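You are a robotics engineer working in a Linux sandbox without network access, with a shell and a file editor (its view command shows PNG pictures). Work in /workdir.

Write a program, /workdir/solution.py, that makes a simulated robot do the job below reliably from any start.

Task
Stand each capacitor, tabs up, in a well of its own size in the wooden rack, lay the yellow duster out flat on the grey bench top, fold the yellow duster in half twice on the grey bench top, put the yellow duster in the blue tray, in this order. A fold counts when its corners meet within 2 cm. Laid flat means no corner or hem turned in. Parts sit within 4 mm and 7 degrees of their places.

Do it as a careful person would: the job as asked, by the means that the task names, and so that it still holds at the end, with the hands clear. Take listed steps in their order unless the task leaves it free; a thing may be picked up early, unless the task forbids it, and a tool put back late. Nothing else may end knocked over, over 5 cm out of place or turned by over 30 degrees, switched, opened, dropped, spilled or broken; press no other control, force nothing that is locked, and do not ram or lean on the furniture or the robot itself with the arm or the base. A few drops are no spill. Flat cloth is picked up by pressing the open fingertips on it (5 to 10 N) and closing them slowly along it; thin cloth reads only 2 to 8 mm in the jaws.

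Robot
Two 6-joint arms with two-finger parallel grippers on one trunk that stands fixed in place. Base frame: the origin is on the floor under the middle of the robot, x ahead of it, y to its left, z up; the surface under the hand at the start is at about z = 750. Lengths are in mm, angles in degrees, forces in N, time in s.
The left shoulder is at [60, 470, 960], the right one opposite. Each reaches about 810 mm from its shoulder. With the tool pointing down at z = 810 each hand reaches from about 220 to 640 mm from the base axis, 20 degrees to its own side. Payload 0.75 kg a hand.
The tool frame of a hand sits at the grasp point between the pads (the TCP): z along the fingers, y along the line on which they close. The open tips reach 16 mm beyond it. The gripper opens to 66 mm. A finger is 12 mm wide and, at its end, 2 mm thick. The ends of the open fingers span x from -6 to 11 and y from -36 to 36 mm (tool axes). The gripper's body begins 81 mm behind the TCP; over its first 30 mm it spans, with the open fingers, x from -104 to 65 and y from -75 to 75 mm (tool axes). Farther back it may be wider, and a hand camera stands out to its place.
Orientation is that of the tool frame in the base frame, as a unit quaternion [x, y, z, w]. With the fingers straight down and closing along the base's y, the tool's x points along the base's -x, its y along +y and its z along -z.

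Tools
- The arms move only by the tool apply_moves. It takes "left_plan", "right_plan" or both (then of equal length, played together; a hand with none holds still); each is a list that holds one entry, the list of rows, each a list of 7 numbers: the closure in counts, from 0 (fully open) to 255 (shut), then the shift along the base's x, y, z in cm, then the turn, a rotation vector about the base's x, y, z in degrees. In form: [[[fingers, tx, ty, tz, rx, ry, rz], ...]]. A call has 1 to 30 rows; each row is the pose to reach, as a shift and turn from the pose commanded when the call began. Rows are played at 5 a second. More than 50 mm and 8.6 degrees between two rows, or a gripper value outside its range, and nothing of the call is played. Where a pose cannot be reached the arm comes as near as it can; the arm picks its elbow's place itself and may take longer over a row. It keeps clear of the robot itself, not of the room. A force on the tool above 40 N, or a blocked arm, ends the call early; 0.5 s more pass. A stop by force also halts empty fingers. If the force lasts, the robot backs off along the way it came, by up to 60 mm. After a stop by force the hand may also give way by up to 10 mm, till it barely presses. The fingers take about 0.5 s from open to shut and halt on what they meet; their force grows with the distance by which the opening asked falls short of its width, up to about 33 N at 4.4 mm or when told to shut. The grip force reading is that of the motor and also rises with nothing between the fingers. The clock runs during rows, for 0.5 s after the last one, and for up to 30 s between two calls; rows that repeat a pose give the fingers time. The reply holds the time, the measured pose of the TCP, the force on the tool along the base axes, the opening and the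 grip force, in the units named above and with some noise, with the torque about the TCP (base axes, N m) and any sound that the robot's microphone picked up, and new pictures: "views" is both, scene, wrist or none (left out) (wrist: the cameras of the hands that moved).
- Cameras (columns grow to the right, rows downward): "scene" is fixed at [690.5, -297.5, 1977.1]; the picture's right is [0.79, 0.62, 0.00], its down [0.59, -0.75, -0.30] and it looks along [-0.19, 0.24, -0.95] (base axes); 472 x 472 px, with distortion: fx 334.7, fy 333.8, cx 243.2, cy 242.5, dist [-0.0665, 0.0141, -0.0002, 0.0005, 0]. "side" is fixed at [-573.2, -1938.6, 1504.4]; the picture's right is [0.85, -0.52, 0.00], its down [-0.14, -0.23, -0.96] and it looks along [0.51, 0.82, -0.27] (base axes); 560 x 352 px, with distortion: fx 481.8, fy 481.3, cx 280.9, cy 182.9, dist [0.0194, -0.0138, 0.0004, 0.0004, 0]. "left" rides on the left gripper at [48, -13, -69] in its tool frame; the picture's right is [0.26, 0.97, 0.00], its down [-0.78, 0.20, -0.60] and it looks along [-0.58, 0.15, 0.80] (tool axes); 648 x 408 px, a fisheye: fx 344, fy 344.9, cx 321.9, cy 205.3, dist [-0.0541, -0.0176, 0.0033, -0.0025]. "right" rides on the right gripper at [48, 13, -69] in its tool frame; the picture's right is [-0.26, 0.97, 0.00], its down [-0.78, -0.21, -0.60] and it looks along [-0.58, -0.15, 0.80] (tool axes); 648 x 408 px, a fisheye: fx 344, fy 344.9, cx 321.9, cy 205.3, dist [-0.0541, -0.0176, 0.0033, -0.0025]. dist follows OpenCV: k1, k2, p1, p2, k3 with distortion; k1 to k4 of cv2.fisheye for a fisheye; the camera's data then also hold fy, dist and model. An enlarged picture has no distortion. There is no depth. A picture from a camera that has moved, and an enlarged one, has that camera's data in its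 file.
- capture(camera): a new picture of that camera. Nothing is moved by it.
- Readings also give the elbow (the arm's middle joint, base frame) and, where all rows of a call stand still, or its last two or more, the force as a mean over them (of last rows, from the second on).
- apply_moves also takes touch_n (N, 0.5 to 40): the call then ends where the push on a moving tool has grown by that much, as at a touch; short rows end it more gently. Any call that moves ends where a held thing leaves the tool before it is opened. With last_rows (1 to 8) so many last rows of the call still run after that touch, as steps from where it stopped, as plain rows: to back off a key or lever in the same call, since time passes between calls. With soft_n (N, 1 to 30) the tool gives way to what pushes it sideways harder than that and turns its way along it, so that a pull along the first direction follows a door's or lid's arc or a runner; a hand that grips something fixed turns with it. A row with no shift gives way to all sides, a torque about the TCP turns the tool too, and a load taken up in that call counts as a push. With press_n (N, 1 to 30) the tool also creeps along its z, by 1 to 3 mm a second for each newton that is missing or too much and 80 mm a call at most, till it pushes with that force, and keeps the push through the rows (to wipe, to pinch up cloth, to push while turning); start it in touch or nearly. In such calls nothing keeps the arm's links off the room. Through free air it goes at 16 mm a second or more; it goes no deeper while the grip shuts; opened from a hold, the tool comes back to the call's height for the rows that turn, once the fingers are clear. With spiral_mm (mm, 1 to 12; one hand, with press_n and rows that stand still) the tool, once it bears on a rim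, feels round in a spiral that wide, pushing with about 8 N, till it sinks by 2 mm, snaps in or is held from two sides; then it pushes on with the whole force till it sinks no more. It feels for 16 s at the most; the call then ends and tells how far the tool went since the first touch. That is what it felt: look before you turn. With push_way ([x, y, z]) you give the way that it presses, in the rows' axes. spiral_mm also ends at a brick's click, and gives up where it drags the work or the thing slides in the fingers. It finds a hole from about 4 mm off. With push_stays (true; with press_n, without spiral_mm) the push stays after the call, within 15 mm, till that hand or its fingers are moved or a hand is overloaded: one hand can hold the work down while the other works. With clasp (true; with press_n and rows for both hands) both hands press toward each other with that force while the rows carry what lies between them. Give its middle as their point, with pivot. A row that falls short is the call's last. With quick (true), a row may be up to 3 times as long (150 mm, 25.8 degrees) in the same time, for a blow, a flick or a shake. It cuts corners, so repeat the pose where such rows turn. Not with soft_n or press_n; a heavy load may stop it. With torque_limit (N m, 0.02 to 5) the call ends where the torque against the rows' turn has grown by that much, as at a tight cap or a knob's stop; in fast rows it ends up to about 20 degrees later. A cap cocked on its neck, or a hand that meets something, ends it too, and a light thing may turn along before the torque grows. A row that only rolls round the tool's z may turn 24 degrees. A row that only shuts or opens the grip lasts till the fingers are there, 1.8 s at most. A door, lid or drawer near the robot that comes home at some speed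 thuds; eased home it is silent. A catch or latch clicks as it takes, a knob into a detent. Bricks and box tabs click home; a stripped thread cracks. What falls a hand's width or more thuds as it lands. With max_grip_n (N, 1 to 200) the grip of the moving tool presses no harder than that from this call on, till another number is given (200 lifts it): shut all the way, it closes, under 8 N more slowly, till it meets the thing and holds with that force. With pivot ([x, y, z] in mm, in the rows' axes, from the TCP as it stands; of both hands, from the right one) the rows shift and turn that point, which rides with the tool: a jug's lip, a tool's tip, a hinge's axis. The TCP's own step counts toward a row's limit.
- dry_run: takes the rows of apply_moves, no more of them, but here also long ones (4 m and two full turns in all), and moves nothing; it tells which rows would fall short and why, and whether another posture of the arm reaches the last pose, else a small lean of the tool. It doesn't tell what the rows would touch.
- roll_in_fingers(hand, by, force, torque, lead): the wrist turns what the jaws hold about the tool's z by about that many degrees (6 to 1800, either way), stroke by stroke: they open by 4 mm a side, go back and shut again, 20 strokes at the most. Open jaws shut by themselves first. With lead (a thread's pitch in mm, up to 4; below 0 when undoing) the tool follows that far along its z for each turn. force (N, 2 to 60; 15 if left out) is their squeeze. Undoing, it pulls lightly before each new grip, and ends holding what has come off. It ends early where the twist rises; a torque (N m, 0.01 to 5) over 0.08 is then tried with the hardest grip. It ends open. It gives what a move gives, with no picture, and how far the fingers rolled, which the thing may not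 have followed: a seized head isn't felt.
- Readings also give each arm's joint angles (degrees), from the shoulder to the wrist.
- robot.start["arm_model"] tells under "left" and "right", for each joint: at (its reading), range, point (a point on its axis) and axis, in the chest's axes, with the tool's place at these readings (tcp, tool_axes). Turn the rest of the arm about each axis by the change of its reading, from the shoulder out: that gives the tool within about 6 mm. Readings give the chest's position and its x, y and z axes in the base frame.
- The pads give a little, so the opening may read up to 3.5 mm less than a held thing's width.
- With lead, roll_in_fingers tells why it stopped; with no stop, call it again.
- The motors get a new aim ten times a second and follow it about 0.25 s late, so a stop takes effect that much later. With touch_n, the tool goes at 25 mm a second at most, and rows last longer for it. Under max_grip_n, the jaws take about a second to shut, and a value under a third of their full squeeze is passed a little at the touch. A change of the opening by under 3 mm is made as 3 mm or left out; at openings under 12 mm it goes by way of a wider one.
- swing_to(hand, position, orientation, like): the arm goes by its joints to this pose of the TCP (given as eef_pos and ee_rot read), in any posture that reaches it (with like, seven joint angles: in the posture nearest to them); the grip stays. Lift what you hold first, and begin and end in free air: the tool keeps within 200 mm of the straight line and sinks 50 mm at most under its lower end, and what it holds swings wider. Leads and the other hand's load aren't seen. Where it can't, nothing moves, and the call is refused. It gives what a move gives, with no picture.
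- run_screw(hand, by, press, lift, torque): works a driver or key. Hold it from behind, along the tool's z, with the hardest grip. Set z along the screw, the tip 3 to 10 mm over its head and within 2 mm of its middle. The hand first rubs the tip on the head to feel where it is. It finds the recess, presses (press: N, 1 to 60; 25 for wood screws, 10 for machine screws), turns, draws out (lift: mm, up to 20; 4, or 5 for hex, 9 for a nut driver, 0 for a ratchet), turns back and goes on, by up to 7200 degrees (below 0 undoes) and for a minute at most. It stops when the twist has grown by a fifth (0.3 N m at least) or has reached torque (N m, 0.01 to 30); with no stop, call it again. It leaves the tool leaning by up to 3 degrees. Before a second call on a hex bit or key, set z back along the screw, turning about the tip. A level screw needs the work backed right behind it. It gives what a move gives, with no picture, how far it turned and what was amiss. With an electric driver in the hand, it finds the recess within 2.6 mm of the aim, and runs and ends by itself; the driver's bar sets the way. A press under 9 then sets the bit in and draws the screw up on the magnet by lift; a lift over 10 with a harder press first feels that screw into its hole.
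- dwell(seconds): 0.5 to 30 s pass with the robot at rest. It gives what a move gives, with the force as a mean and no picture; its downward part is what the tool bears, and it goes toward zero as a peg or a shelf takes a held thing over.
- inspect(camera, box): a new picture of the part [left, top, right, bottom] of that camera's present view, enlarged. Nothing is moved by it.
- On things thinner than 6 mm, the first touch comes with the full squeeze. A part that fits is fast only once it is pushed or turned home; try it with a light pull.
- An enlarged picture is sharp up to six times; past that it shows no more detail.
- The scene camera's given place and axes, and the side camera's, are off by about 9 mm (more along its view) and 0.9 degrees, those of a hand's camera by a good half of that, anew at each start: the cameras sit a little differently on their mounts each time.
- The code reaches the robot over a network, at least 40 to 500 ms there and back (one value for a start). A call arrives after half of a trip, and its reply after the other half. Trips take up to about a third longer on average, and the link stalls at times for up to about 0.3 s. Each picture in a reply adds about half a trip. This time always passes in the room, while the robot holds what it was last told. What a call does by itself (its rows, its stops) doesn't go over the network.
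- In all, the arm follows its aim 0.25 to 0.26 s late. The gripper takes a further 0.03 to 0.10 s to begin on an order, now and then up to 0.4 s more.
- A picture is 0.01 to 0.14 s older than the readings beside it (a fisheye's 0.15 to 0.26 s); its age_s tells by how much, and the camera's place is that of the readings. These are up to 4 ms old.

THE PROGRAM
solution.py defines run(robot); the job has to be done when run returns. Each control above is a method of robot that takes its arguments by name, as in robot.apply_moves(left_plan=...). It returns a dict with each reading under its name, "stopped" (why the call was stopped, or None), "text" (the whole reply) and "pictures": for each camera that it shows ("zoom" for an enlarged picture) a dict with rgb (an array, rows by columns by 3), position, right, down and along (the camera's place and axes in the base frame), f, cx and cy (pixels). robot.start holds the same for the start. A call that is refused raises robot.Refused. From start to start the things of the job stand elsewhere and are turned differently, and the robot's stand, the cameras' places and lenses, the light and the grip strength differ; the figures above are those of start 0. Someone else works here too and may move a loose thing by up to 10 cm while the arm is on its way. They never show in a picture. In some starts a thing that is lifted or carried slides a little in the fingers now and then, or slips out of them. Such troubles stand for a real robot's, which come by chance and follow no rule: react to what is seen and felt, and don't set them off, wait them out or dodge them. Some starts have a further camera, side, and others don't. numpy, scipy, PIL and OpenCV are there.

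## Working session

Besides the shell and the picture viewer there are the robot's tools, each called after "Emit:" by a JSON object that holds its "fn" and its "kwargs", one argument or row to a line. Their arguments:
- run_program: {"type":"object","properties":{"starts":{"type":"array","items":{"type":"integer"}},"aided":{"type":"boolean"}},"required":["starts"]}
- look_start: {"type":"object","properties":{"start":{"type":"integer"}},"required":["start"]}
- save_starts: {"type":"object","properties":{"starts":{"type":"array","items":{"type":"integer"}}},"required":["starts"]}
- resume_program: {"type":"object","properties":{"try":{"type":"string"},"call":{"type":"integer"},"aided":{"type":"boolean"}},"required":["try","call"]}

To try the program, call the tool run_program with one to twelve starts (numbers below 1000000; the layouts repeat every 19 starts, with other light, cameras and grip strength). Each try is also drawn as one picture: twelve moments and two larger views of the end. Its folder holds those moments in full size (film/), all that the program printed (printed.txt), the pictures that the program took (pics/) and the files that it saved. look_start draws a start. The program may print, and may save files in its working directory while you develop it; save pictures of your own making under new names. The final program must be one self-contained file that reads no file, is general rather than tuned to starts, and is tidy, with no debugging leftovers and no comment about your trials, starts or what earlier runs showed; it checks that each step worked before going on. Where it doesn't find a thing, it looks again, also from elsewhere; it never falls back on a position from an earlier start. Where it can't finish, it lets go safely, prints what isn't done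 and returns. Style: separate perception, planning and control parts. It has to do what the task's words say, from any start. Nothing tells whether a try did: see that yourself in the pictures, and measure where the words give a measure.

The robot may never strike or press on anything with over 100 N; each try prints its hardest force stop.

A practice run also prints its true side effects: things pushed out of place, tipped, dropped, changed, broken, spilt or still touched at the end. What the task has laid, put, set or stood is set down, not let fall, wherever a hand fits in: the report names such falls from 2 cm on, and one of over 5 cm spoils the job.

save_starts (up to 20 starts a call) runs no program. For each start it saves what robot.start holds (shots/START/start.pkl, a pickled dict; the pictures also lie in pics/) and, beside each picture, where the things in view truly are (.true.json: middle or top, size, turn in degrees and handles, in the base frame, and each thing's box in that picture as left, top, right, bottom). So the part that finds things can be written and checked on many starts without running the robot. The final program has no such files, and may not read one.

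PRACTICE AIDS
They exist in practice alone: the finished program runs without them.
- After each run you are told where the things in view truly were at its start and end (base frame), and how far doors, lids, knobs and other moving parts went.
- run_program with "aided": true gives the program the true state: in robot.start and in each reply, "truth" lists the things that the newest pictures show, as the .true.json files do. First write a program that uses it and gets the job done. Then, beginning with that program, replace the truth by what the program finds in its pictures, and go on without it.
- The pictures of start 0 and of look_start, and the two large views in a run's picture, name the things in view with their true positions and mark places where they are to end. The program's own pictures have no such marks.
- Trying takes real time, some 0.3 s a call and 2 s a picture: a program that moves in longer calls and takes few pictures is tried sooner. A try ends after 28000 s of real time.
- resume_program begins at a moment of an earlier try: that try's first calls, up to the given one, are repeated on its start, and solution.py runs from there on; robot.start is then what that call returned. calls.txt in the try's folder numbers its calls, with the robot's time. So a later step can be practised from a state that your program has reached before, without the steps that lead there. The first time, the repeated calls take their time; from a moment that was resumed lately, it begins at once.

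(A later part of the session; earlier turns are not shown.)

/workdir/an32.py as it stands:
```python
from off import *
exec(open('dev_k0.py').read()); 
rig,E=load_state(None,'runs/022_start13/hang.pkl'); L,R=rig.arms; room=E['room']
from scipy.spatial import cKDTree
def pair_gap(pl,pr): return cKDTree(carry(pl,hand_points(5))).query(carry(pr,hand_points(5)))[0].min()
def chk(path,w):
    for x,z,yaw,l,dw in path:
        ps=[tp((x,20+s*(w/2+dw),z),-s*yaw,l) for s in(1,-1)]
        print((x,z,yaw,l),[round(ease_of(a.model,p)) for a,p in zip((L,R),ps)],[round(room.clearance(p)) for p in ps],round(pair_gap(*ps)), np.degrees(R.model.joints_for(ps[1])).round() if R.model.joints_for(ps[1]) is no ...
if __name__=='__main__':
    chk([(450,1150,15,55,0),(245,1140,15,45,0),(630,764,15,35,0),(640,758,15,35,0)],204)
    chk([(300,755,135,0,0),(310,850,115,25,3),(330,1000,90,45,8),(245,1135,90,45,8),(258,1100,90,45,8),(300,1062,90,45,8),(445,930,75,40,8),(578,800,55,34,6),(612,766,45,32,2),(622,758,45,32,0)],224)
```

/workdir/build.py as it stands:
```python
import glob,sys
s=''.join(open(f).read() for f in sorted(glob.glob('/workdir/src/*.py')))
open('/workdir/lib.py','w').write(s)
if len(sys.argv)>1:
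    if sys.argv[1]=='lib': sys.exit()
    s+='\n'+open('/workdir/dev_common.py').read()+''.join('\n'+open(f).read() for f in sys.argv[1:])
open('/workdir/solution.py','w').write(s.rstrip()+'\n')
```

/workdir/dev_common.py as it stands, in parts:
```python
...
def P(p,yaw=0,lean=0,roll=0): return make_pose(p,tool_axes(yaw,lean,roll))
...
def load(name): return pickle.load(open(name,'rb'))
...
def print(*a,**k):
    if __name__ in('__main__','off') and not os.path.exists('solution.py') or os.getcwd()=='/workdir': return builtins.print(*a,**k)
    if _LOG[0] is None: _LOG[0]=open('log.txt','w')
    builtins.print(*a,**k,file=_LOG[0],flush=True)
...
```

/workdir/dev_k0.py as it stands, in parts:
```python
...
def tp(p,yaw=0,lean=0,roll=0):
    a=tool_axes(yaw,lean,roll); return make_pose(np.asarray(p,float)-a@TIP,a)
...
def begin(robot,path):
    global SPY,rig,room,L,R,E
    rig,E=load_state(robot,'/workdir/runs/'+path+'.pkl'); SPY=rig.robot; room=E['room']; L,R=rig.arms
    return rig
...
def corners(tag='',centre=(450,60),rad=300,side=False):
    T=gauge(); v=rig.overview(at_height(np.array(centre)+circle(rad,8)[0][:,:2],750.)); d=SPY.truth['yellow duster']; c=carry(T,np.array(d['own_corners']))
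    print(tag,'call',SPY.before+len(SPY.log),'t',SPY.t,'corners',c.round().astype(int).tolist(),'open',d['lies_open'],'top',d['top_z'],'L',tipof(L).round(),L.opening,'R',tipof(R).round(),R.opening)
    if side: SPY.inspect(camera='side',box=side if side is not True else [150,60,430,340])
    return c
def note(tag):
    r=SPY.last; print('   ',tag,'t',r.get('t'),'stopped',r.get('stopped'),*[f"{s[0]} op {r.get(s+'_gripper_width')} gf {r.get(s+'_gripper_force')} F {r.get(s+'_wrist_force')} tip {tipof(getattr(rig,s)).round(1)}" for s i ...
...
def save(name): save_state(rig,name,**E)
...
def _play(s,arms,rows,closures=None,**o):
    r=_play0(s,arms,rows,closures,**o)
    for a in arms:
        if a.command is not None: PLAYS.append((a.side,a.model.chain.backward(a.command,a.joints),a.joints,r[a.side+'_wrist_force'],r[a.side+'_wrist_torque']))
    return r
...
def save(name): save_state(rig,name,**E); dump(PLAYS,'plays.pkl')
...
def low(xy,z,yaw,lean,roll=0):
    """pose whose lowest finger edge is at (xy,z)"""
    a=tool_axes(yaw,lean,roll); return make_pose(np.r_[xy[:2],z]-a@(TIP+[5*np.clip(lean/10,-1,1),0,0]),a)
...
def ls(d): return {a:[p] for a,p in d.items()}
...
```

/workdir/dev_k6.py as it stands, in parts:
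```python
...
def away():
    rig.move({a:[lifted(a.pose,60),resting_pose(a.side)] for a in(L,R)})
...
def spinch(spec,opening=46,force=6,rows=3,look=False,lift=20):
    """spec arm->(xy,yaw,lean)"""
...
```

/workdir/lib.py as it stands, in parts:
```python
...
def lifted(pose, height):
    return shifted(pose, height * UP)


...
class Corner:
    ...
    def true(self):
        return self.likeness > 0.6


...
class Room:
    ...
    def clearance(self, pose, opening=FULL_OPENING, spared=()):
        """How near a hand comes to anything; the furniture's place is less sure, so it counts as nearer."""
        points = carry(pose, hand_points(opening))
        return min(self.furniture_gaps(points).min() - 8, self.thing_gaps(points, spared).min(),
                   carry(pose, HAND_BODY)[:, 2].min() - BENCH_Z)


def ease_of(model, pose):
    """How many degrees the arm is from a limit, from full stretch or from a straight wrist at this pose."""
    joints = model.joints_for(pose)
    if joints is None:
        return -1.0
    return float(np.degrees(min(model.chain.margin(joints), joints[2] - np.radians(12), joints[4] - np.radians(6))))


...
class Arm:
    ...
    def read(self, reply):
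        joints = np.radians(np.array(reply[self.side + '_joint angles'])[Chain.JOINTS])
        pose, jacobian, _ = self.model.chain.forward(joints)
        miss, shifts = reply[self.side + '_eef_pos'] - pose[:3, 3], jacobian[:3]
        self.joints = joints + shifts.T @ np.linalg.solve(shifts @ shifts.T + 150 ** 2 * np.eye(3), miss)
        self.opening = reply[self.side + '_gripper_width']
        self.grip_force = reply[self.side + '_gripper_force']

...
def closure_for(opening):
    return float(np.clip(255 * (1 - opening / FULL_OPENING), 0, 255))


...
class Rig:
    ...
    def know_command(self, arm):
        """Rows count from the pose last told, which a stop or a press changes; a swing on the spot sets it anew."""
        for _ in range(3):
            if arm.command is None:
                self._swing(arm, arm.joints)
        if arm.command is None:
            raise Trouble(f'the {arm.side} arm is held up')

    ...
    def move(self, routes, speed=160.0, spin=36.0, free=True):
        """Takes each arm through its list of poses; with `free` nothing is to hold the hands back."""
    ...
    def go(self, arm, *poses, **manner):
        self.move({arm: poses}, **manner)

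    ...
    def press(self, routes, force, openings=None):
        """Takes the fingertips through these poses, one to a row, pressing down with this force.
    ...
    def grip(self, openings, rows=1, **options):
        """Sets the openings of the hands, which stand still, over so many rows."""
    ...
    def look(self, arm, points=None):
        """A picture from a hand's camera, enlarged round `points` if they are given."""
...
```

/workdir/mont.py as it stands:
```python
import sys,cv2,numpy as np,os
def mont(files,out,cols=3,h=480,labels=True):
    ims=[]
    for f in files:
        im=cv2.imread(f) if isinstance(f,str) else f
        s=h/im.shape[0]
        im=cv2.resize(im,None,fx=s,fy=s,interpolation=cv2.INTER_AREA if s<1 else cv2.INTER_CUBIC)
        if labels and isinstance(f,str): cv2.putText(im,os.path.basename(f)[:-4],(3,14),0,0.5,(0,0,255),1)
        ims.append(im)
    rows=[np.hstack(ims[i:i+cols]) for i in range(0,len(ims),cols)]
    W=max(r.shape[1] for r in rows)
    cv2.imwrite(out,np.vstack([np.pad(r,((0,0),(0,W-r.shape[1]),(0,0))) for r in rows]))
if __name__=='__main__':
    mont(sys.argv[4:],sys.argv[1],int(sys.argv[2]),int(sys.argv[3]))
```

```bash
cd /workdir && ls runs/026_start13 runs/026_start13/pics | head -60; cat runs/026_start13/log.txt; cat runs/026_start13/printed.txt | head -30; cat sheet.py; python3 - <<'E'
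import json
d=json.load(open('shots/13/pics/000_scene.true.json'))
for t in (d if isinstance(d,list) else d.get('things',d)):
    if 'duster' in t['name'] or 'tray' in t['name']: print(t)
E
```

```text
runs/026_start13:
calls.txt
down.pkl
film
film.png
folded.pkl
log.txt
pics
plays.pkl
printed.txt
solution.py
up.pkl

runs/026_start13/pics:
423_zoom.json
423_zoom.png
424_zoom.json
424_zoom.png
428_right.json
428_right.png
429_left.json
429_left.png
431_right.json
431_right.png
432_left.json
432_left.png
435_zoom.json
435_zoom.png
436_zoom.json
436_zoom.png
437_left.json
437_left.png
438_right.json
438_right.png
440_zoom.json
440_zoom.png
441_left.json
441_left.png
442_right.json
442_right.png
444_left.json
444_left.png
445_right.json
445_right.png
448_zoom.json
448_zoom.png
449_zoom.json
449_zoom.png
start call 368 t 594.3 corners [[656, -109, 751], [645, 153, 751], [268, 170, 751], [268, -124, 759]] open 0.96 top 769.0 L [  259.   501.  1024.] 41.6 R [ 278. -441. 1000.] 42.4
    pressed t 602.4 stopped None l op 45.6 gf 0.0 F [6.4, -5.5, 12.1] tip [ 457.5  156.5  753.5] r op 46.4 gf 0.0 F [4.1, 3.6, 11.6] tip [460.8 -99.9 752.2]
    closed t 609.8 stopped None l op 7.0 gf 5.4 F [5.2, -4.7, 13.8] tip [ 457.4  156.7  753.4] r op 6.2 gf 4.1 F [-0.6, -0.6, 10.9] tip [ 461.7 -100.9  752.2]
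    lifted t 612.1 stopped None l op 2.4 gf 33.1 F [-4.0, 2.5, -2.0] tip [ 459.3  153.5  775.3] r op 2.4 gf 33.1 F [0.5, 0.5, -2.8] tip [462.3 -96.6 772.6]
w 263.542026752964
    up t 615.2 stopped None l op 2.4 gf 32.8 F [-9.1, 1.3, -4.1] tip [ 487.4  160.9  947.9] r op 2.4 gf 32.8 F [5.6, 6.0, 0.4] tip [ 486.6 -100.1  944.1]
up call 379 t 615.2 corners [[494, -116, 766], [495, 168, 783], [500, 177, 782], [480, -111, 763]] open 0.07 top 961.0 L [ 487.  161.  948.] 2.4 R [ 487. -100.  944.] 2.4
STATE up call 382 t 615.2 real 48
    down t 620.5 stopped None l op 2.4 gf 33.5 F [2.7, -2.0, 1.0] tip [ 299.7  160.7  764.6] r op 2.4 gf 33.3 F [7.3, 8.9, -1.4] tip [ 296.9 -101.3  762.3]
down call 384 t 620.5 corners [[478, -113, 752], [464, 173, 751], [441, 188, 751], [472, -109, 751]] open 0.48 top 778.0 L [ 300.  161.  765.] 2.4 R [ 297. -101.  762.] 2.4
STATE down call 386 t 620.5 real 62
folded call 391 t 628.0 corners [[477, -113, 752], [464, 173, 751], [441, 188, 753], [472, -109, 751]] open 0.51 top 766.0 L [  258.   501.  1025.] 30.5 R [ 278. -440. 1003.] 30.2
STATE folded call 392 t 628.0 real 79
import sys,glob
from mont import mont
# sheet.py run cols h [pattern] [from] [to]
a=sys.argv; fs=sorted(glob.glob(f'runs/{a[1]}/pics/*.png'),key=lambda f:int(f.split('/')[-1].split('_')[0]))
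if len(a)>4: fs=[f for f in fs if any(p in f.split('/')[-1] for p in a[4].split(','))]
if len(a)>5: fs=fs[int(a[5]):int(a[6]) if len(a)>6 else None]
print([f.split('/')[-1][:-4] for f in fs]); mont(fs,'v/a.png',int(a[2]),int(a[3]))
{'name': 'yellow duster', 'centre': [431.0, 66.0, 768.0], 'corners': [[346.0, 163.0, 752.0], [328.0, 13.0, 765.0], [569.0, 37.0, 763.0], [536.0, 117.0, 766.0]], 'top_z': 810.0, 'own_corners': [[517.0, 90.0, 751.0], [569.0, 37.0, 763.0], [298.0, 75.0, 752.0], [399.0, 164.0, 751.0]], 'lies_open': 0.26, 'box': [229, 184, 290, 243]}
{'name': 'duster tray', 'top': [450.0, -250.0, 754.0], 'size': [224.0, 274.0], 'yaw': -90.0}
{'name': 'blue tray', 'centre': [450.0, -250.0, 765.0], 'size': [230.0, 280.0, 30.0], 'yaw': -90.0, 'tilt': 0, 'foot_top_z': [750.0, 780.0], 'box': [148, 126, 235, 211]}
```

View /workdir/start0/pics/000_scene.png

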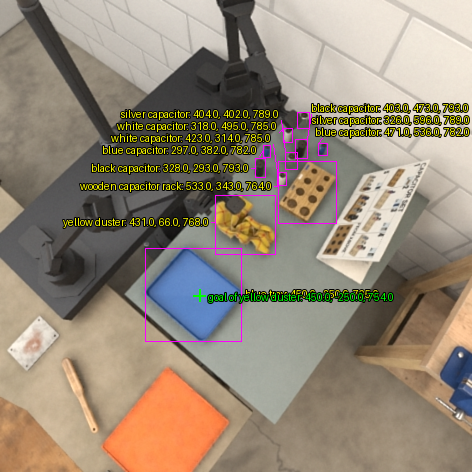

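```bash
cd /workdir && cat > an33.py <<'E'
from an32 import *
def c2(rows):
    for r,l in rows:
        pr,pl=tp(*r),tp(*l)
        print(r,l,'ease',round(ease_of(R.model,pr)),round(ease_of(L.model,pl)),'clear',round(room.clearance(pr)),round(room.clearance(pl)),'gap',round(pair_gap(pl,pr)))
c2([(((297,35,752),0,22),((450,35,752),0,2)),
(((295,60,905),10,22,10),((452,60,905),-10,5,-5)),
(((295,135,905),10,25,20),((452,135,905),0,0,0)),
(((295,120,878),10,25,20),((452,120,878),0,0,0)),
(((295,85,845),10,25,15),((452,85,845),0,0,0)),
(((295,30,795),5,22,10),((452,30,795),0,2,-5)),
(((295,0,770),0,22,10),((452,0,770),0,2,-10)),
(((295,-8,765),0,22,10),((452,-8,765),0,2,-12)),
])
E
python3 an33.py
```

```text
((297, 35, 752), 0, 22) ((450, 35, 752), 0, 2) ease 20 8 clear 7 71 gap 27
((295, 60, 905), 10, 22, 10) ((452, 60, 905), -10, 5, -5) ease 37 28 clear 107 209 gap 22
((295, 135, 905), 10, 25, 20) ((452, 135, 905), 0, 0, 0) ease 28 34 clear 97 188 gap 19
((295, 120, 878), 10, 25, 20) ((452, 120, 878), 0, 0, 0) ease 29 31 clear 74 181 gap 19
((295, 85, 845), 10, 25, 15) ((452, 85, 845), 0, 0, 0) ease 31 23 clear 49 166 gap 22
((295, 30, 795), 5, 22, 10) ((452, 30, 795), 0, 2, -5) ease 32 14 clear 19 110 gap 21
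((295, 0, 770), 0, 22, 10) ((452, 0, 770), 0, 2, -10) ease 29 9 clear 11 82 gap 25
((295, -8, 765), 0, 22, 10) ((452, -8, 765), 0, 2, -12) ease 28 9 clear 9 75 gap 24
```

```bash
cd /workdir && cat > dev_k7.py <<'E'
def two(rows,**k):
    rig.move({R:[tp(*r) for r,l in rows],L:[tp(*l) for r,l in rows]},free=False,**k)
def run(robot):
    begin(robot,'026_start13/folded')
    c=corners('start',centre=(380,30),rad=190)
    y=35
    spinch({R:((297,y),0,22),L:((450,y),0,2)},look=True)
    if min(L.opening,R.opening)<1: return
    two([(((295,40,905),10,22,10),((452,40,905),-10,5,-5)),(((295,135,910),10,25,20),((452,135,910),0,0,0))],speed=110); note('up')
    c=corners('up',side=True); [rig.look(a) for a in(L,R)]; save('up')
    two([(((295,120,878),10,25,20),((452,120,878),0,0,0)),
(((295,85,845),10,25,15),((452,85,845),0,0,0)),
(((295,30,795),5,22,10),((452,30,795),0,2,-5)),
(((295,0,770),0,22,10),((452,0,770),0,2,-10)),
(((295,-8,765),0,22,10),((452,-8,765),0,2,-12))],speed=100); note('down')
    c=corners('down',centre=(380,30),rad=190); [rig.look(a) for a in(L,R)]; save('down')
    rig.grip({L:30,R:30},rows=1); [rig.look(a) for a in(L,R)]; away()
    c=corners('folded',side=True,centre=(380,30),rad=190); save('folded2')
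    spinch({R:((372,8),0,0)},opening=50,look=True)
    rig.go(R,tp((380,-30,810),0,0),tp((420,-130,820),0,0),speed=100,free=False)
    c=corners('carried',side=True); rig.look(R)
    rig.go(R,tp((450,-250,815),0,0),tp((450,-310,795),0,0),tp((450,-330,770),0,0),speed=100,free=False)
    rig.look(R); rig.grip({R:30}); rig.look(R); rig.go(R,lifted(R.pose,80),P((280,-20,1020),50))
    c=corners('tray',side=True,centre=(450,-250),rad=190); save('tray')
E
python3 build.py dev_k0.py dev_k6.py dev_k7.py
```

```text
(no output)
```

Emit:
{"fn": "resume_program", "kwargs": {
  "try": "runs/026_start13",
  "call": 392,
  "aided": true
}}

```text
start 13: the program crashed; ended at 642 s after 10 calls; force stops 0; side effects: duster is still touched; picture: runs/027_start13/film.png
truly, at the start (base frame, mm): wooden capacitor rack middle [621.0, 366.0, 764.0], turned -72.0 degrees; blue capacitor middle [427.0, 353.0, 782.0], turned -123.0 degrees; blue capacitor middle [353.0, 551.0, 782.0], turned -109.0 degrees; white capacitor middle [352.0, 221.0, 785.0], turned -55.0 degrees; white capacitor middle [349.0, 462.0, 785.0], turned -62.0 degrees; silver capacitor middle [417.0, 456.0, 789.0], turned -81.0 degrees; silver capacitor middle [478.0, 445.0, 789.0], turned -80.0 degrees; black capacitor middle [476.0, 505.0, 793.0], turned -93.0 degrees; black capacitor middle [310.0, 282.0, 793.0], turned -96.0 degrees; yellow duster middle [431.0, 66.0, 768.0], its own corners [[517.0, 90.0, 751.0], [569.0, 37.0, 763.0], [298.0, 75.0, 752.0], [399.0, 164.0, 751.0]], 26% lying open; grey bench top top [600.0, 115.0, 750.0], turned 90.0 degrees; duster tray top [450.0, -250.0, 754.0], turned -90.0 degrees; blue tray middle [450.0, -250.0, 765.0], turned -90.0 degrees
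truly, at the end (base frame, mm): wooden capacitor rack middle [622.0, 366.0, 764.0], turned -72.0 degrees; blue capacitor middle [630.0, 461.0, 790.0], turned -113.0 degrees; blue capacitor middle [575.0, 443.0, 790.0], turned -139.0 degrees; white capacitor middle [592.0, 392.0, 793.0], turned -25.0 degrees; white capacitor middle [647.0, 409.0, 793.0], turned -52.0 degrees; silver capacitor middle [608.0, 337.0, 797.0], turned -89.0 degrees; silver capacitor middle [664.0, 354.0, 797.0], turned -111.0 degrees; black capacitor middle [682.0, 296.0, 801.0], turned -73.0 degrees; black capacitor middle [627.0, 278.0, 801.0], turned -117.0 degrees; yellow duster middle [380.0, 36.0, 755.0], its own corners [[494.0, -83.0, 751.0], [478.0, 158.0, 751.0], [453.0, 181.0, 753.0], [467.0, -103.0, 751.0]], 50% lying open; grey bench top top [600.0, 115.0, 750.0], turned 90.0 degrees; duster tray top [450.0, -250.0, 754.0], turned -90.0 degrees; blue tray middle [450.0, -250.0, 765.0], turned -90.0 degrees
Traceback (most recent call last):
  File "solution.py", line 2012, in run
    spinch({R:((297,y),0,22),L:((450,y),0,2)},look=True)
    ~~~~~~^^^^^^^^^^^^^^^^^^^^^^^^^^^^^^^^^^^^^^^^^^^^^^
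  File "solution.py", line 2004, in spinch
    rig.move(ls(at(lift)),speed=60,free=False); note('lifted')
    ~~~~~~~~^^^^^^^^^^^^^^^^^^^^^^^^^^^^^^^^^^
  File "solution.py", line 1467, in move
    raise Trouble(reply['stopped'])
<run_path>.Trouble: stopped in row 5 (right hand): the held thing left the tool; the commanded pose is now the measured one
```

```bash
cd /workdir && cat runs/027_start13/log.txt; python3 sheet.py 027_start13 3 330
```

```text
start call 393 t 628.4 corners [[477, -113, 752], [464, 173, 751], [441, 188, 753], [472, -109, 751]] open 0.51 top 766.0 L [  258.   501.  1025.] 30.5 R [ 278. -440. 1003.] 30.2
    pressed t 637.0 stopped None l op 46.4 gf 0.8 F [8.6, -9.9, 14.7] tip [ 449.9   33.9  753.6] r op 45.9 gf 0.1 F [0.7, 0.6, 14.2] tip [ 298.9   35.   753.4]
    closed t 640.0 stopped None l op 8.6 gf 26.5 F [-13.9, 17.1, 13.2] tip [ 449.2   33.8  753.4] r op 0.0 gf 24.4 F [1.8, 0.2, 13.1] tip [ 299.7   34.1  752.8]
['450_zoom', '451_zoom', '455_right', '456_left', '458_right', '459_left']
```

View /workdir/v/a.png

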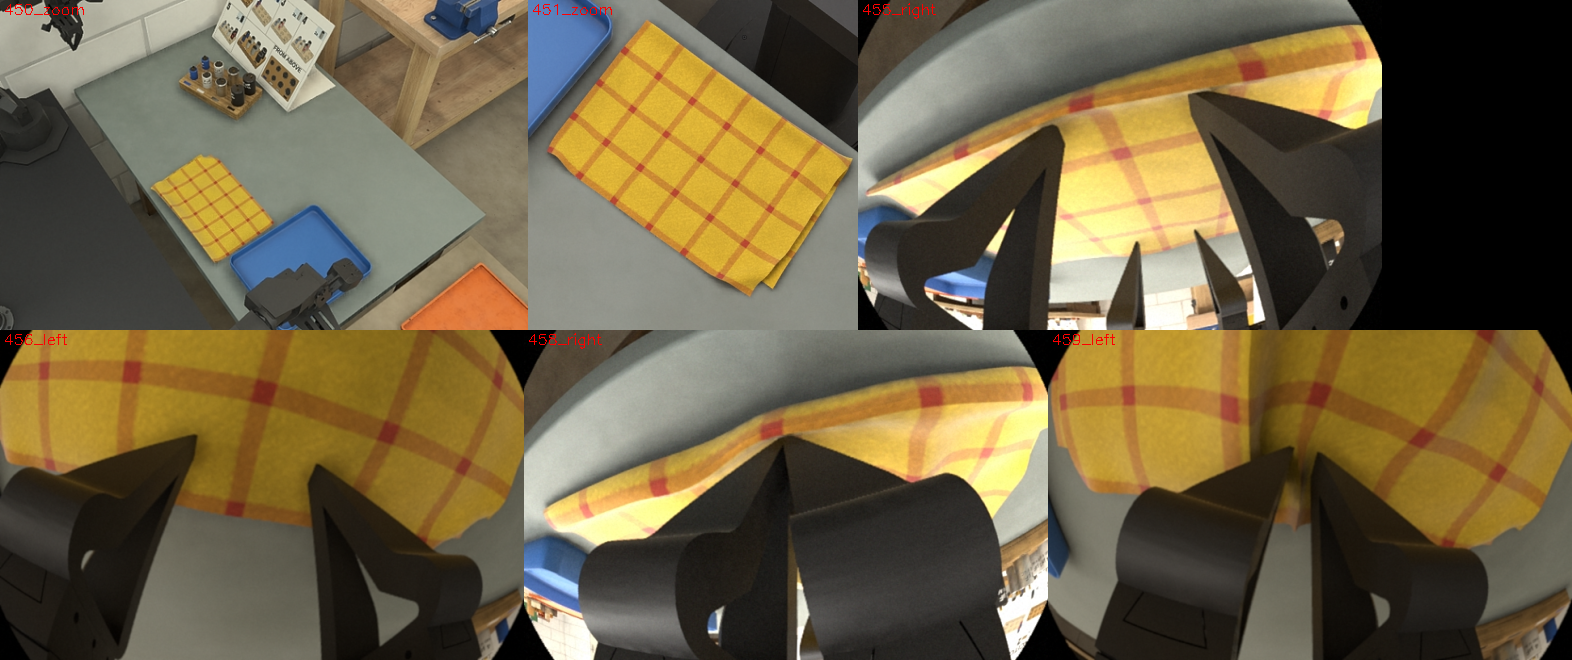

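```bash
cd /workdir
cat > dev_k7.py <<'E'
def two(rows,**k):
    rig.move({R:[tp(*r) for r,l in rows],L:[tp(*l) for r,l in rows]},free=False,**k)
def slow(arms,opening,step=5):
    for a in arms: rig.know_command(a)
    os_=list(np.arange(opening-step,11,-step))+[0]
    for a in arms: a.closure=255.
    rig._play(arms,[[a.command for a in arms]]*len(os_),[[closure_for(o)]*len(arms) for o in os_])
def try_pinch(a,xy,yaw,lean,opening,force=6,step=5,lift=25):
    a.closure=closure_for(opening); at=lambda h:low(xy,751.5+h,yaw,lean)
    rig.go(a,at(45)); rig.go(a,at(3),speed=80); rig.press({a:[at(0)]*3},force); note('pressed'); rig.look(a)
    slow([a],opening,step); note('closed'); rig.look(a)
    try: rig.go(a,at(lift),speed=60,free=False)
    except Trouble as e: print(e)
    note('lifted'); rig.look(a); SPY.inspect(camera='side',box=[220,170,340,290])
    rig.go(a,at(5),speed=60,free=False); rig.grip({a:opening}); rig.go(a,at(45),free=False)
def run(robot):
    begin(robot,'026_start13/folded')
    try_pinch(R,(299,35),0,10,64)
    corners('a',centre=(380,30),rad=190)
    try_pinch(R,(315,-40),0,22,60)
    corners('b',centre=(380,30),rad=190)
    try_pinch(R,(292,100),90,15,46)
    corners('c',centre=(380,30),rad=190)
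E
python3 build.py dev_k0.py dev_k6.py dev_k7.py
```

```text
(no output)
```

Emit:
{"fn": "resume_program", "kwargs": {
  "try": "runs/026_start13",
  "call": 392,
  "aided": true
}}

```text
start 13: the program ran to its end; ended at 697 s after 40 calls; force stops 0; side effects: none; picture: runs/028_start13/film.png
truly, at the start (base frame, mm): wooden capacitor rack middle [621.0, 366.0, 764.0], turned -72.0 degrees; blue capacitor middle [427.0, 353.0, 782.0], turned -123.0 degrees; blue capacitor middle [353.0, 551.0, 782.0], turned -109.0 degrees; white capacitor middle [352.0, 221.0, 785.0], turned -55.0 degrees; white capacitor middle [349.0, 462.0, 785.0], turned -62.0 degrees; silver capacitor middle [417.0, 456.0, 789.0], turned -81.0 degrees; silver capacitor middle [478.0, 445.0, 789.0], turned -80.0 degrees; black capacitor middle [476.0, 505.0, 793.0], turned -93.0 degrees; black capacitor middle [310.0, 282.0, 793.0], turned -96.0 degrees; yellow duster middle [431.0, 66.0, 768.0], its own corners [[517.0, 90.0, 751.0], [569.0, 37.0, 763.0], [298.0, 75.0, 752.0], [399.0, 164.0, 751.0]], 26% lying open; grey bench top top [600.0, 115.0, 750.0], turned 90.0 degrees; duster tray top [450.0, -250.0, 754.0], turned -90.0 degrees; blue tray middle [450.0, -250.0, 765.0], turned -90.0 degrees
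truly, at the end (base frame, mm): wooden capacitor rack middle [622.0, 366.0, 764.0], turned -72.0 degrees; blue capacitor middle [630.0, 461.0, 790.0], turned -113.0 degrees; blue capacitor middle [575.0, 443.0, 790.0], turned -139.0 degrees; white capacitor middle [592.0, 392.0, 793.0], turned -25.0 degrees; white capacitor middle [647.0, 409.0, 793.0], turned -52.0 degrees; silver capacitor middle [608.0, 337.0, 797.0], turned -89.0 degrees; silver capacitor middle [664.0, 354.0, 797.0], turned -111.0 degrees; black capacitor middle [682.0, 296.0, 801.0], turned -73.0 degrees; black capacitor middle [627.0, 278.0, 801.0], turned -117.0 degrees; yellow duster middle [344.0, 32.0, 756.0], its own corners [[444.0, -106.0, 752.0], [405.0, 171.0, 753.0], [414.0, 189.0, 753.0], [444.0, -103.0, 751.0]], 46% lying open; grey bench top top [600.0, 115.0, 750.0], turned 90.0 degrees; duster tray top [450.0, -250.0, 754.0], turned -90.0 degrees; blue tray middle [450.0, -250.0, 765.0], turned -90.0 degrees
```

```bash
cd /workdir && cat runs/028_start13/log.txt; python3 sheet.py 028_start13 5 250
```

```text
    pressed t 636.4 stopped None l op 30.5 gf 0.1 F [0.1, -0.5, -0.3] tip [  258.    500.9  1025.6] r op 64.3 gf 0.2 F [3.7, 7.1, 13.7] tip [ 304.1   34.9  752.1]
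    closed t 641.1 stopped stopped in row 9 (right hand): the held thing left the tool; the commanded pose is now the measured one l op 30.5 gf 0.0 F [0.3, -0.6, -0.8] tip [  258.1   500.8  1025.7] r op 17.6 gf 1.5 F [-3.9, -8.5, 1.6] tip [ 303.3   35.   752.2]
    lifted t 643.9 stopped None l op 30.5 gf 0.1 F [0.5, -0.3, -0.5] tip [  258.2   500.9  1025.7] r op 8.9 gf 33.0 F [3.0, 5.5, 0.0] tip [ 305.1   37.2  781.2]
a call 406 t 649.1 corners [[454, -112, 751], [446, 169, 751], [424, 184, 753], [450, -106, 751]] open 0.47 top 782.0 L [  258.   501.  1026.] 30.5 R [ 305.   38.  800.] 63.7
    pressed t 654.4 stopped None l op 30.5 gf 0.1 F [1.2, -1.1, -0.6] tip [  258.2   500.9  1025.7] r op 59.4 gf 0.1 F [-0.6, -4.0, 12.9] tip [317.4 -41.5 753.5]
    closed t 662.1 stopped None l op 30.5 gf 0.2 F [0.2, 0.3, 0.1] tip [  258.2   500.9  1025.8] r op 6.2 gf 8.0 F [1.4, 2.4, 14.4] tip [317.5 -41.9 753.3]
    lifted t 664.2 stopped None l op 30.5 gf 0.0 F [-0.4, -0.3, 0.4] tip [  258.2   500.9  1025.9] r op 3.0 gf 32.7 F [0.2, 0.9, -2.0] tip [319.9 -40.2 779.8]
b call 419 t 674.6 corners [[443, -120, 751], [445, 163, 751], [426, 180, 753], [444, -114, 751]] open 0.46 top 791.0 L [  258.   501.  1026.] 30.5 R [320. -41. 799.] 60.2
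    pressed t 681.9 stopped None l op 30.5 gf 0.1 F [-0.4, -0.4, -0.3] tip [  258.2   500.9  1025.9] r op 46.2 gf 0.0 F [-7.1, -15.5, 10.5] tip [ 292.8  101.8  752.4]
    closed t 689.3 stopped None l op 30.5 gf 0.1 F [0.2, -0.3, -0.2] tip [  258.2   500.9  1025.9] r op 5.9 gf 6.3 F [2.1, 5.8, 13.4] tip [ 291.2  102.   752.3]
    lifted t 691.6 stopped None l op 30.5 gf 0.1 F [0.0, 0.8, -0.3] tip [  258.2   500.9  1025.9] r op 1.9 gf 33.0 F [1.8, 4.0, -1.5] tip [ 292.1  105.3  778.6]
c call 432 t 697.1 corners [[446, -110, 752], [407, 167, 753], [416, 185, 753], [446, -107, 751]] open 0.46 top 785.0 L [  258.   501.  1026.] 30.5 R [ 293.  106.  798.] 46.2
['451_zoom', '455_right', '457_right', '460_right', '461_zoom', '465_zoom', '469_right', '472_right', '474_right', '475_zoom', '479_zoom', '483_right', '485_right', '487_right', '488_zoom', '493_zoom']
```

View /workdir/v/a.png

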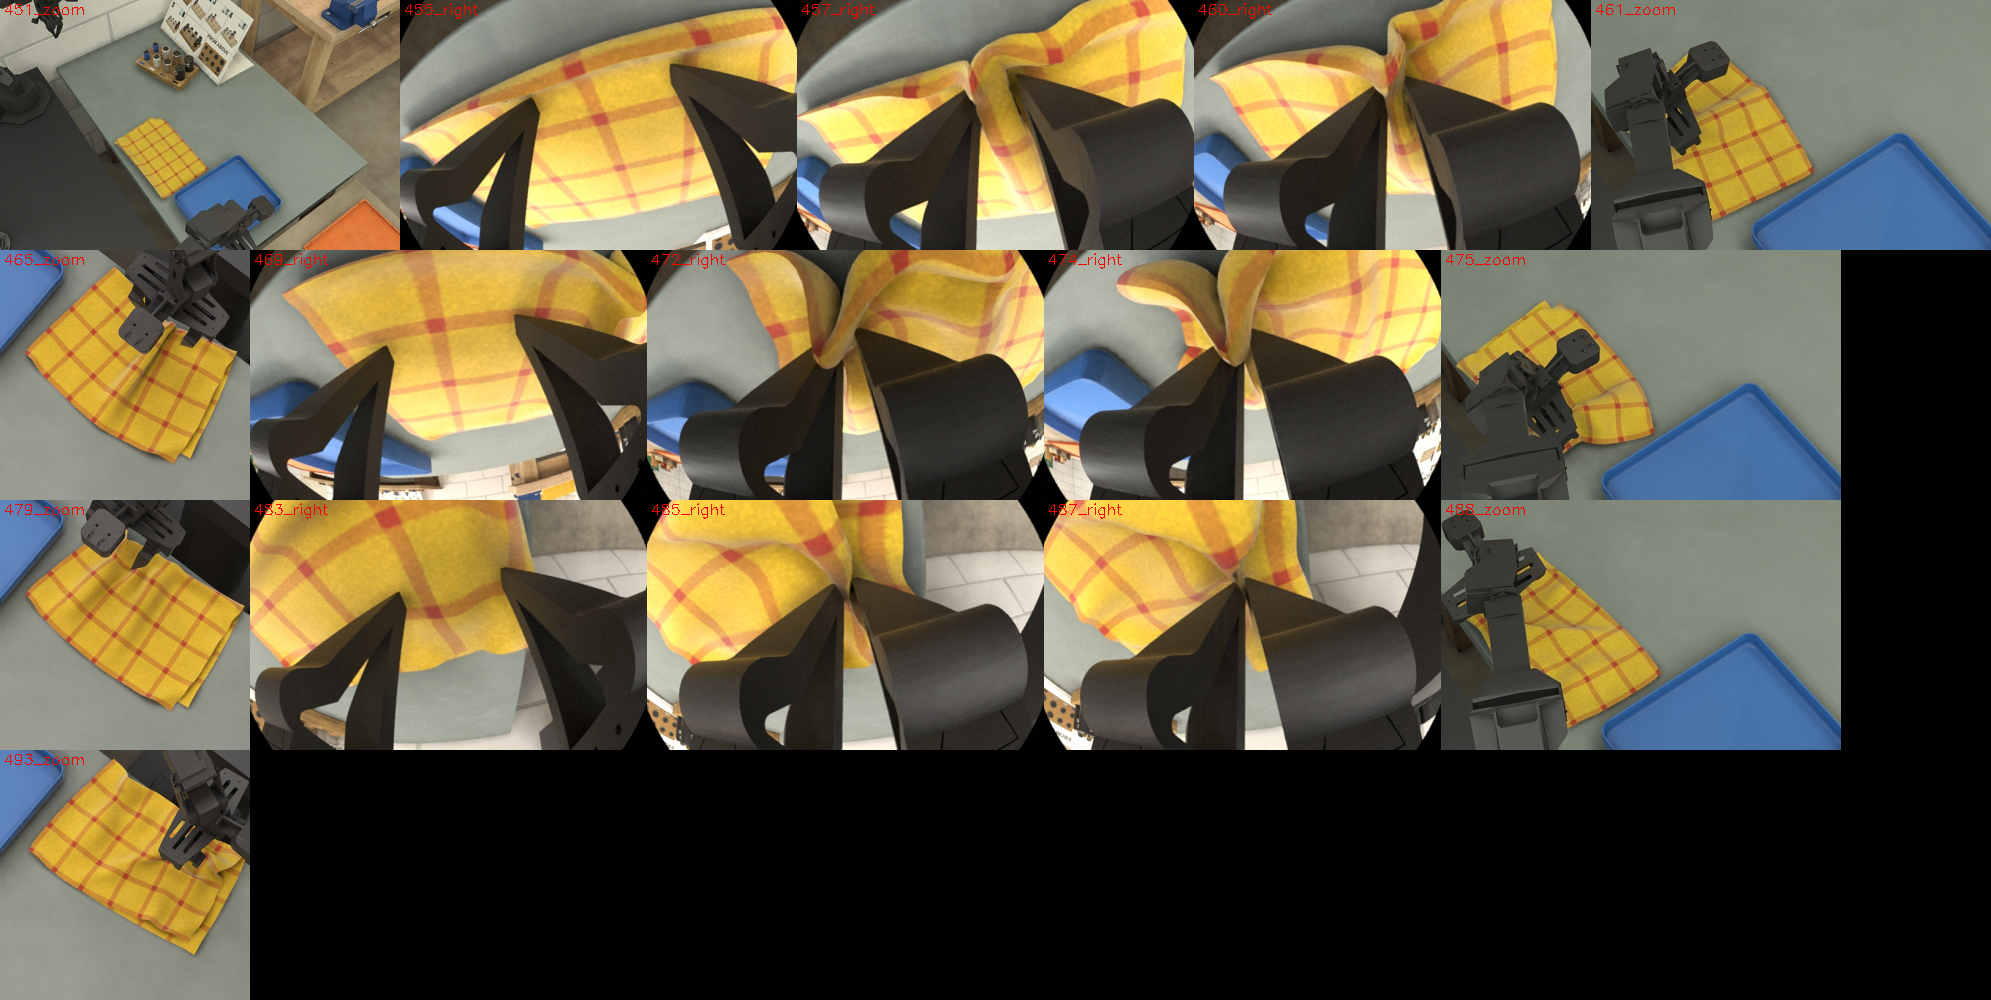

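```bash
cd /workdir
cat > dev_k7.py <<'E'
def two(rows,**k):
    rig.move({R:[tp(*r) for r,l in rows],L:[tp(*l) for r,l in rows]},free=False,**k)
def wpinch(spec,opening=64,force=6,step=5,look=False,lift=20):
    arms=list(spec)
    for a in spec: a.closure=closure_for(opening)
    at=lambda h:{a:low(s[0],751.5+h,*s[1:]) for a,s in spec.items()}
    rig.move(ls(at(45))); rig.move(ls(at(3)),speed=80)
    rig.press({a:[p]*3 for a,p in at(0).items()},force); note('pressed')
    if look: [rig.look(a) for a in spec]
    for k in range(3):
        os_=list(np.arange(opening-step,11,-step))+[0]
        rig.press({a:[p]*len(os_) for a,p in at(0).items()},force,os_); note('closed')
        if not SPY.last['stopped']: break
        opening=min(a.opening for a in arms)
    if look: [rig.look(a) for a in spec]
    rig.move(ls(at(lift)),speed=60,free=False); note('lifted')
def run(robot):
    begin(robot,'026_start13/folded')
    y=35
    wpinch({R:((299,y),0,22),L:((450,y),0,2)},look=True)
    if min(L.opening,R.opening)<1: return
    two([(((295,40,905),10,22,10),((452,40,905),-10,5,-5)),(((295,135,910),10,25,20),((452,135,910),0,0,0))],speed=110); note('up')
    c=corners('up',side=True); [rig.look(a) for a in(L,R)]; save('up')
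    two([(((295,120,878),10,25,20),((452,120,878),0,0,0)),
(((295,85,845),10,25,15),((452,85,845),0,0,0)),
(((295,30,795),5,22,10),((452,30,795),0,2,-5)),
(((295,0,770),0,22,10),((452,0,770),0,2,-10)),
(((295,-8,765),0,22,10),((452,-8,765),0,2,-12))],speed=100); note('down')
    c=corners('down',centre=(380,30),rad=190); [rig.look(a) for a in(L,R)]; save('down')
    rig.grip({L:30,R:30},rows=1); [rig.look(a) for a in(L,R)]; away()
    c=corners('folded',side=True,centre=(380,30),rad=190); save('folded2')
E
python3 build.py dev_k0.py dev_k6.py dev_k7.py
```

```text
(no output)
```

Emit:
{"fn": "resume_program", "kwargs": {
  "try": "runs/026_start13",
  "call": 392,
  "aided": true
}}

```text
start 13: the program ran to its end; ended at 665 s after 24 calls; force stops 0; side effects: none; picture: runs/029_start13/film.png
truly, at the start (base frame, mm): wooden capacitor rack middle [621.0, 366.0, 764.0], turned -72.0 degrees; blue capacitor middle [427.0, 353.0, 782.0], turned -123.0 degrees; blue capacitor middle [353.0, 551.0, 782.0], turned -109.0 degrees; white capacitor middle [352.0, 221.0, 785.0], turned -55.0 degrees; white capacitor middle [349.0, 462.0, 785.0], turned -62.0 degrees; silver capacitor middle [417.0, 456.0, 789.0], turned -81.0 degrees; silver capacitor middle [478.0, 445.0, 789.0], turned -80.0 degrees; black capacitor middle [476.0, 505.0, 793.0], turned -93.0 degrees; black capacitor middle [310.0, 282.0, 793.0], turned -96.0 degrees; yellow duster middle [431.0, 66.0, 768.0], its own corners [[517.0, 90.0, 751.0], [569.0, 37.0, 763.0], [298.0, 75.0, 752.0], [399.0, 164.0, 751.0]], 26% lying open; grey bench top top [600.0, 115.0, 750.0], turned 90.0 degrees; duster tray top [450.0, -250.0, 754.0], turned -90.0 degrees; blue tray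 middle [450.0, -250.0, 765.0], turned -90.0 degrees
truly, at the end (base frame, mm): wooden capacitor rack middle [622.0, 366.0, 764.0], turned -72.0 degrees; blue capacitor middle [630.0, 461.0, 790.0], turned -113.0 degrees; blue capacitor middle [575.0, 443.0, 790.0], turned -139.0 degrees; white capacitor middle [592.0, 392.0, 793.0], turned -25.0 degrees; white capacitor middle [647.0, 409.0, 793.0], turned -52.0 degrees; silver capacitor middle [608.0, 337.0, 797.0], turned -89.0 degrees; silver capacitor middle [664.0, 354.0, 797.0], turned -111.0 degrees; black capacitor middle [682.0, 296.0, 801.0], turned -73.0 degrees; black capacitor middle [627.0, 278.0, 801.0], turned -117.0 degrees; yellow duster middle [351.0, 50.0, 760.0], its own corners [[459.0, 101.0, 751.0], [454.0, 105.0, 752.0], [359.0, 173.0, 760.0], [342.0, 67.0, 751.0]], 30% lying open; grey bench top top [600.0, 115.0, 750.0], turned 90.0 degrees; duster tray top [450.0, -250.0, 754.0], turned -90.0 degrees; blue tray middle [450.0, -250.0, 765.0], turned -90.0 degrees; wire brush middle [380.0, -750.0, 770.0], turned 160.0 degrees; steel motor plate middle [120.0, -750.0, 753.0], turned 90.0 degrees
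```

```bash
cd /workdir && cat runs/029_start13/log.txt; python3 sheet.py 029_start13 5 250
```

```text
    pressed t 636.6 stopped None l op 64.5 gf 0.2 F [16.6, -19.1, 13.6] tip [ 450.5   34.5  753.7] r op 64.3 gf 0.0 F [-1.3, -7.7, 14.5] tip [ 300.3   35.7  752.8]
    closed t 645.3 stopped None l op 11.9 gf 32.6 F [0.0, 0.6, 14.0] tip [ 448.6   34.6  753.6] r op 6.8 gf 10.2 F [0.7, -2.3, 15.7] tip [ 300.7   34.3  752.7]
    lifted t 647.7 stopped None l op 11.3 gf 31.3 F [10.0, -12.3, -0.1] tip [ 451.9   30.2  775.4] r op 3.0 gf 32.8 F [-2.6, -10.7, -1.8] tip [ 305.3   34.   775.8]
    up t 651.2 stopped None l op 11.3 gf 30.9 F [6.6, -9.6, 2.6] tip [ 447.3  130.7  910.2] r op 3.0 gf 33.0 F [-1.9, -12.6, -4.5] tip [ 300.6  131.   906.6]
up call 403 t 651.2 corners [[468, 123, 782], [454, 134, 801], [378, 167, 751], [364, 74, 751]] open 0.13 top 928.0 L [ 447.  131.  910.] 11.3 R [ 301.  131.  907.] 3.0
STATE up call 406 t 651.2 real 63
    down t 655.7 stopped None l op 11.3 gf 31.2 F [-15.9, 17.0, -0.6] tip [447.7 -10.8 766. ] r op 3.0 gf 33.0 F [4.8, 3.3, -2.6] tip [298.3  -5.7 768.8]
down call 408 t 655.7 corners [[461, 97, 751], [455, 101, 752], [362, 169, 760], [343, 63, 751]] open 0.27 top 792.0 L [448. -11. 766.] 11.3 R [298.  -6. 769.] 3.0
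STATE down call 410 t 655.7 real 77
folded call 415 t 664.0 corners [[461, 97, 751], [456, 101, 752], [361, 169, 760], [344, 63, 751]] open 0.3 top 791.0 L [  261.   499.  1025.] 30.5 R [ 276. -440. 1003.] 30.0
STATE folded2 call 416 t 664.0 real 92
['451_zoom', '455_right', '456_left', '458_right', '459_left', '462_zoom', '463_zoom', '464_left', '465_right', '467_zoom', '468_left', '469_right', '471_left', '472_right', '475_zoom', '476_zoom']
```

View /workdir/v/a.png

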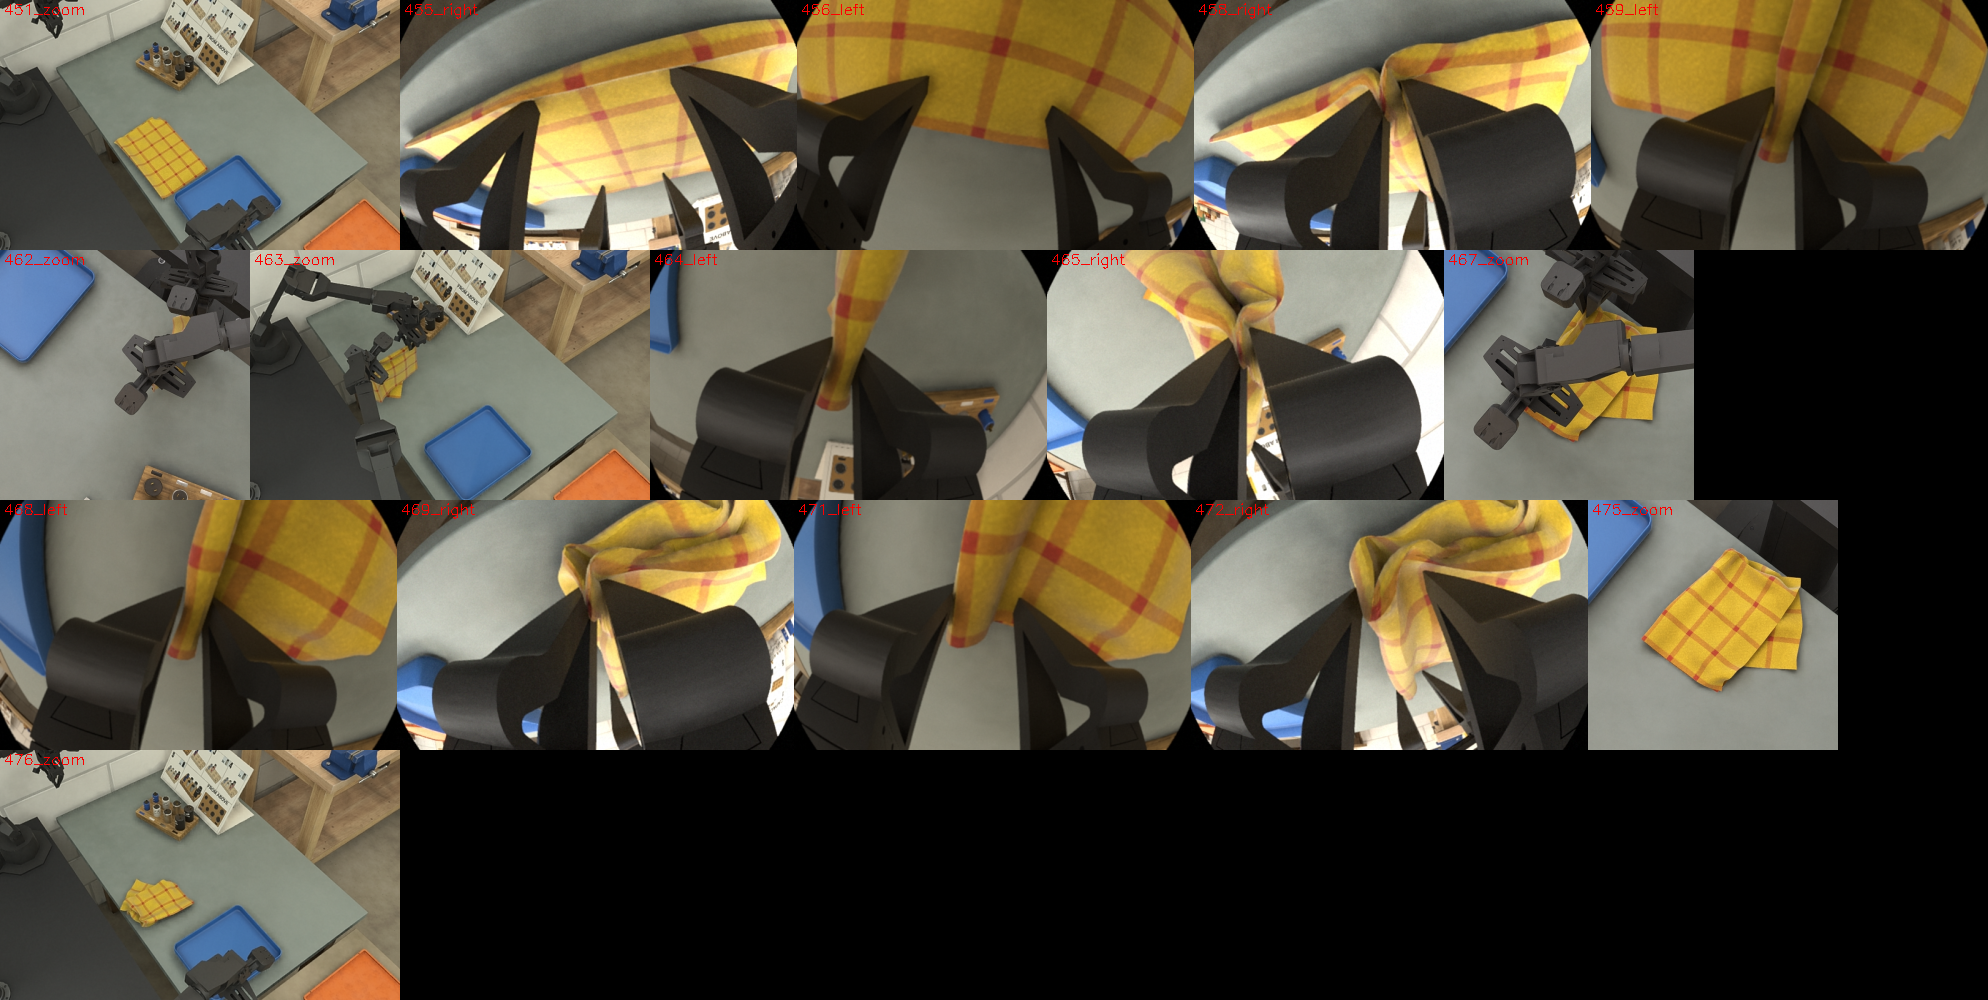

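```bash
cd /workdir && python3 - <<'E'
s=open('dev_k7.py').read()
s=s[:s.index('def run(')]
open('dev_k7.py','w').write(s)
open('dev_k8.py','w').write('''
def run(robot):
    begin(robot,'026_start13/folded')
    for xy,op,F in (((428,35),64,6),((415,90),50,14)):
        corners('before',centre=(380,30),rad=190)
        wpinch({L:(xy,0,2)},opening=op,force=F,look=True)
        corners('lifted20',centre=(380,30),rad=190)
        rig.go(L,lifted(L.pose,50),speed=60,free=False); note('up')
        corners('lifted70',centre=(380,30),rad=190)
        rig.go(R,P((520,-250,830),100,40)); rig.look(R)
        rig.go(L,lifted(L.pose,-65),speed=60,free=False); rig.grip({L:66}); rig.go(L,lifted(L.pose,80),free=False)
    corners('end',centre=(380,30),rad=190)
''')
E
python3 - <<'E'
import os; os.chdir('/workdir')
from an32 import *
print(ease_of(R.model,P((520,-250,830),100,40)),room.clearance(P((520,-250,830),100,40)))
E
python3 build.py dev_k0.py dev_k6.py dev_k7.py dev_k8.py
```

```text
29.605416054365147 31.958200422917457
```

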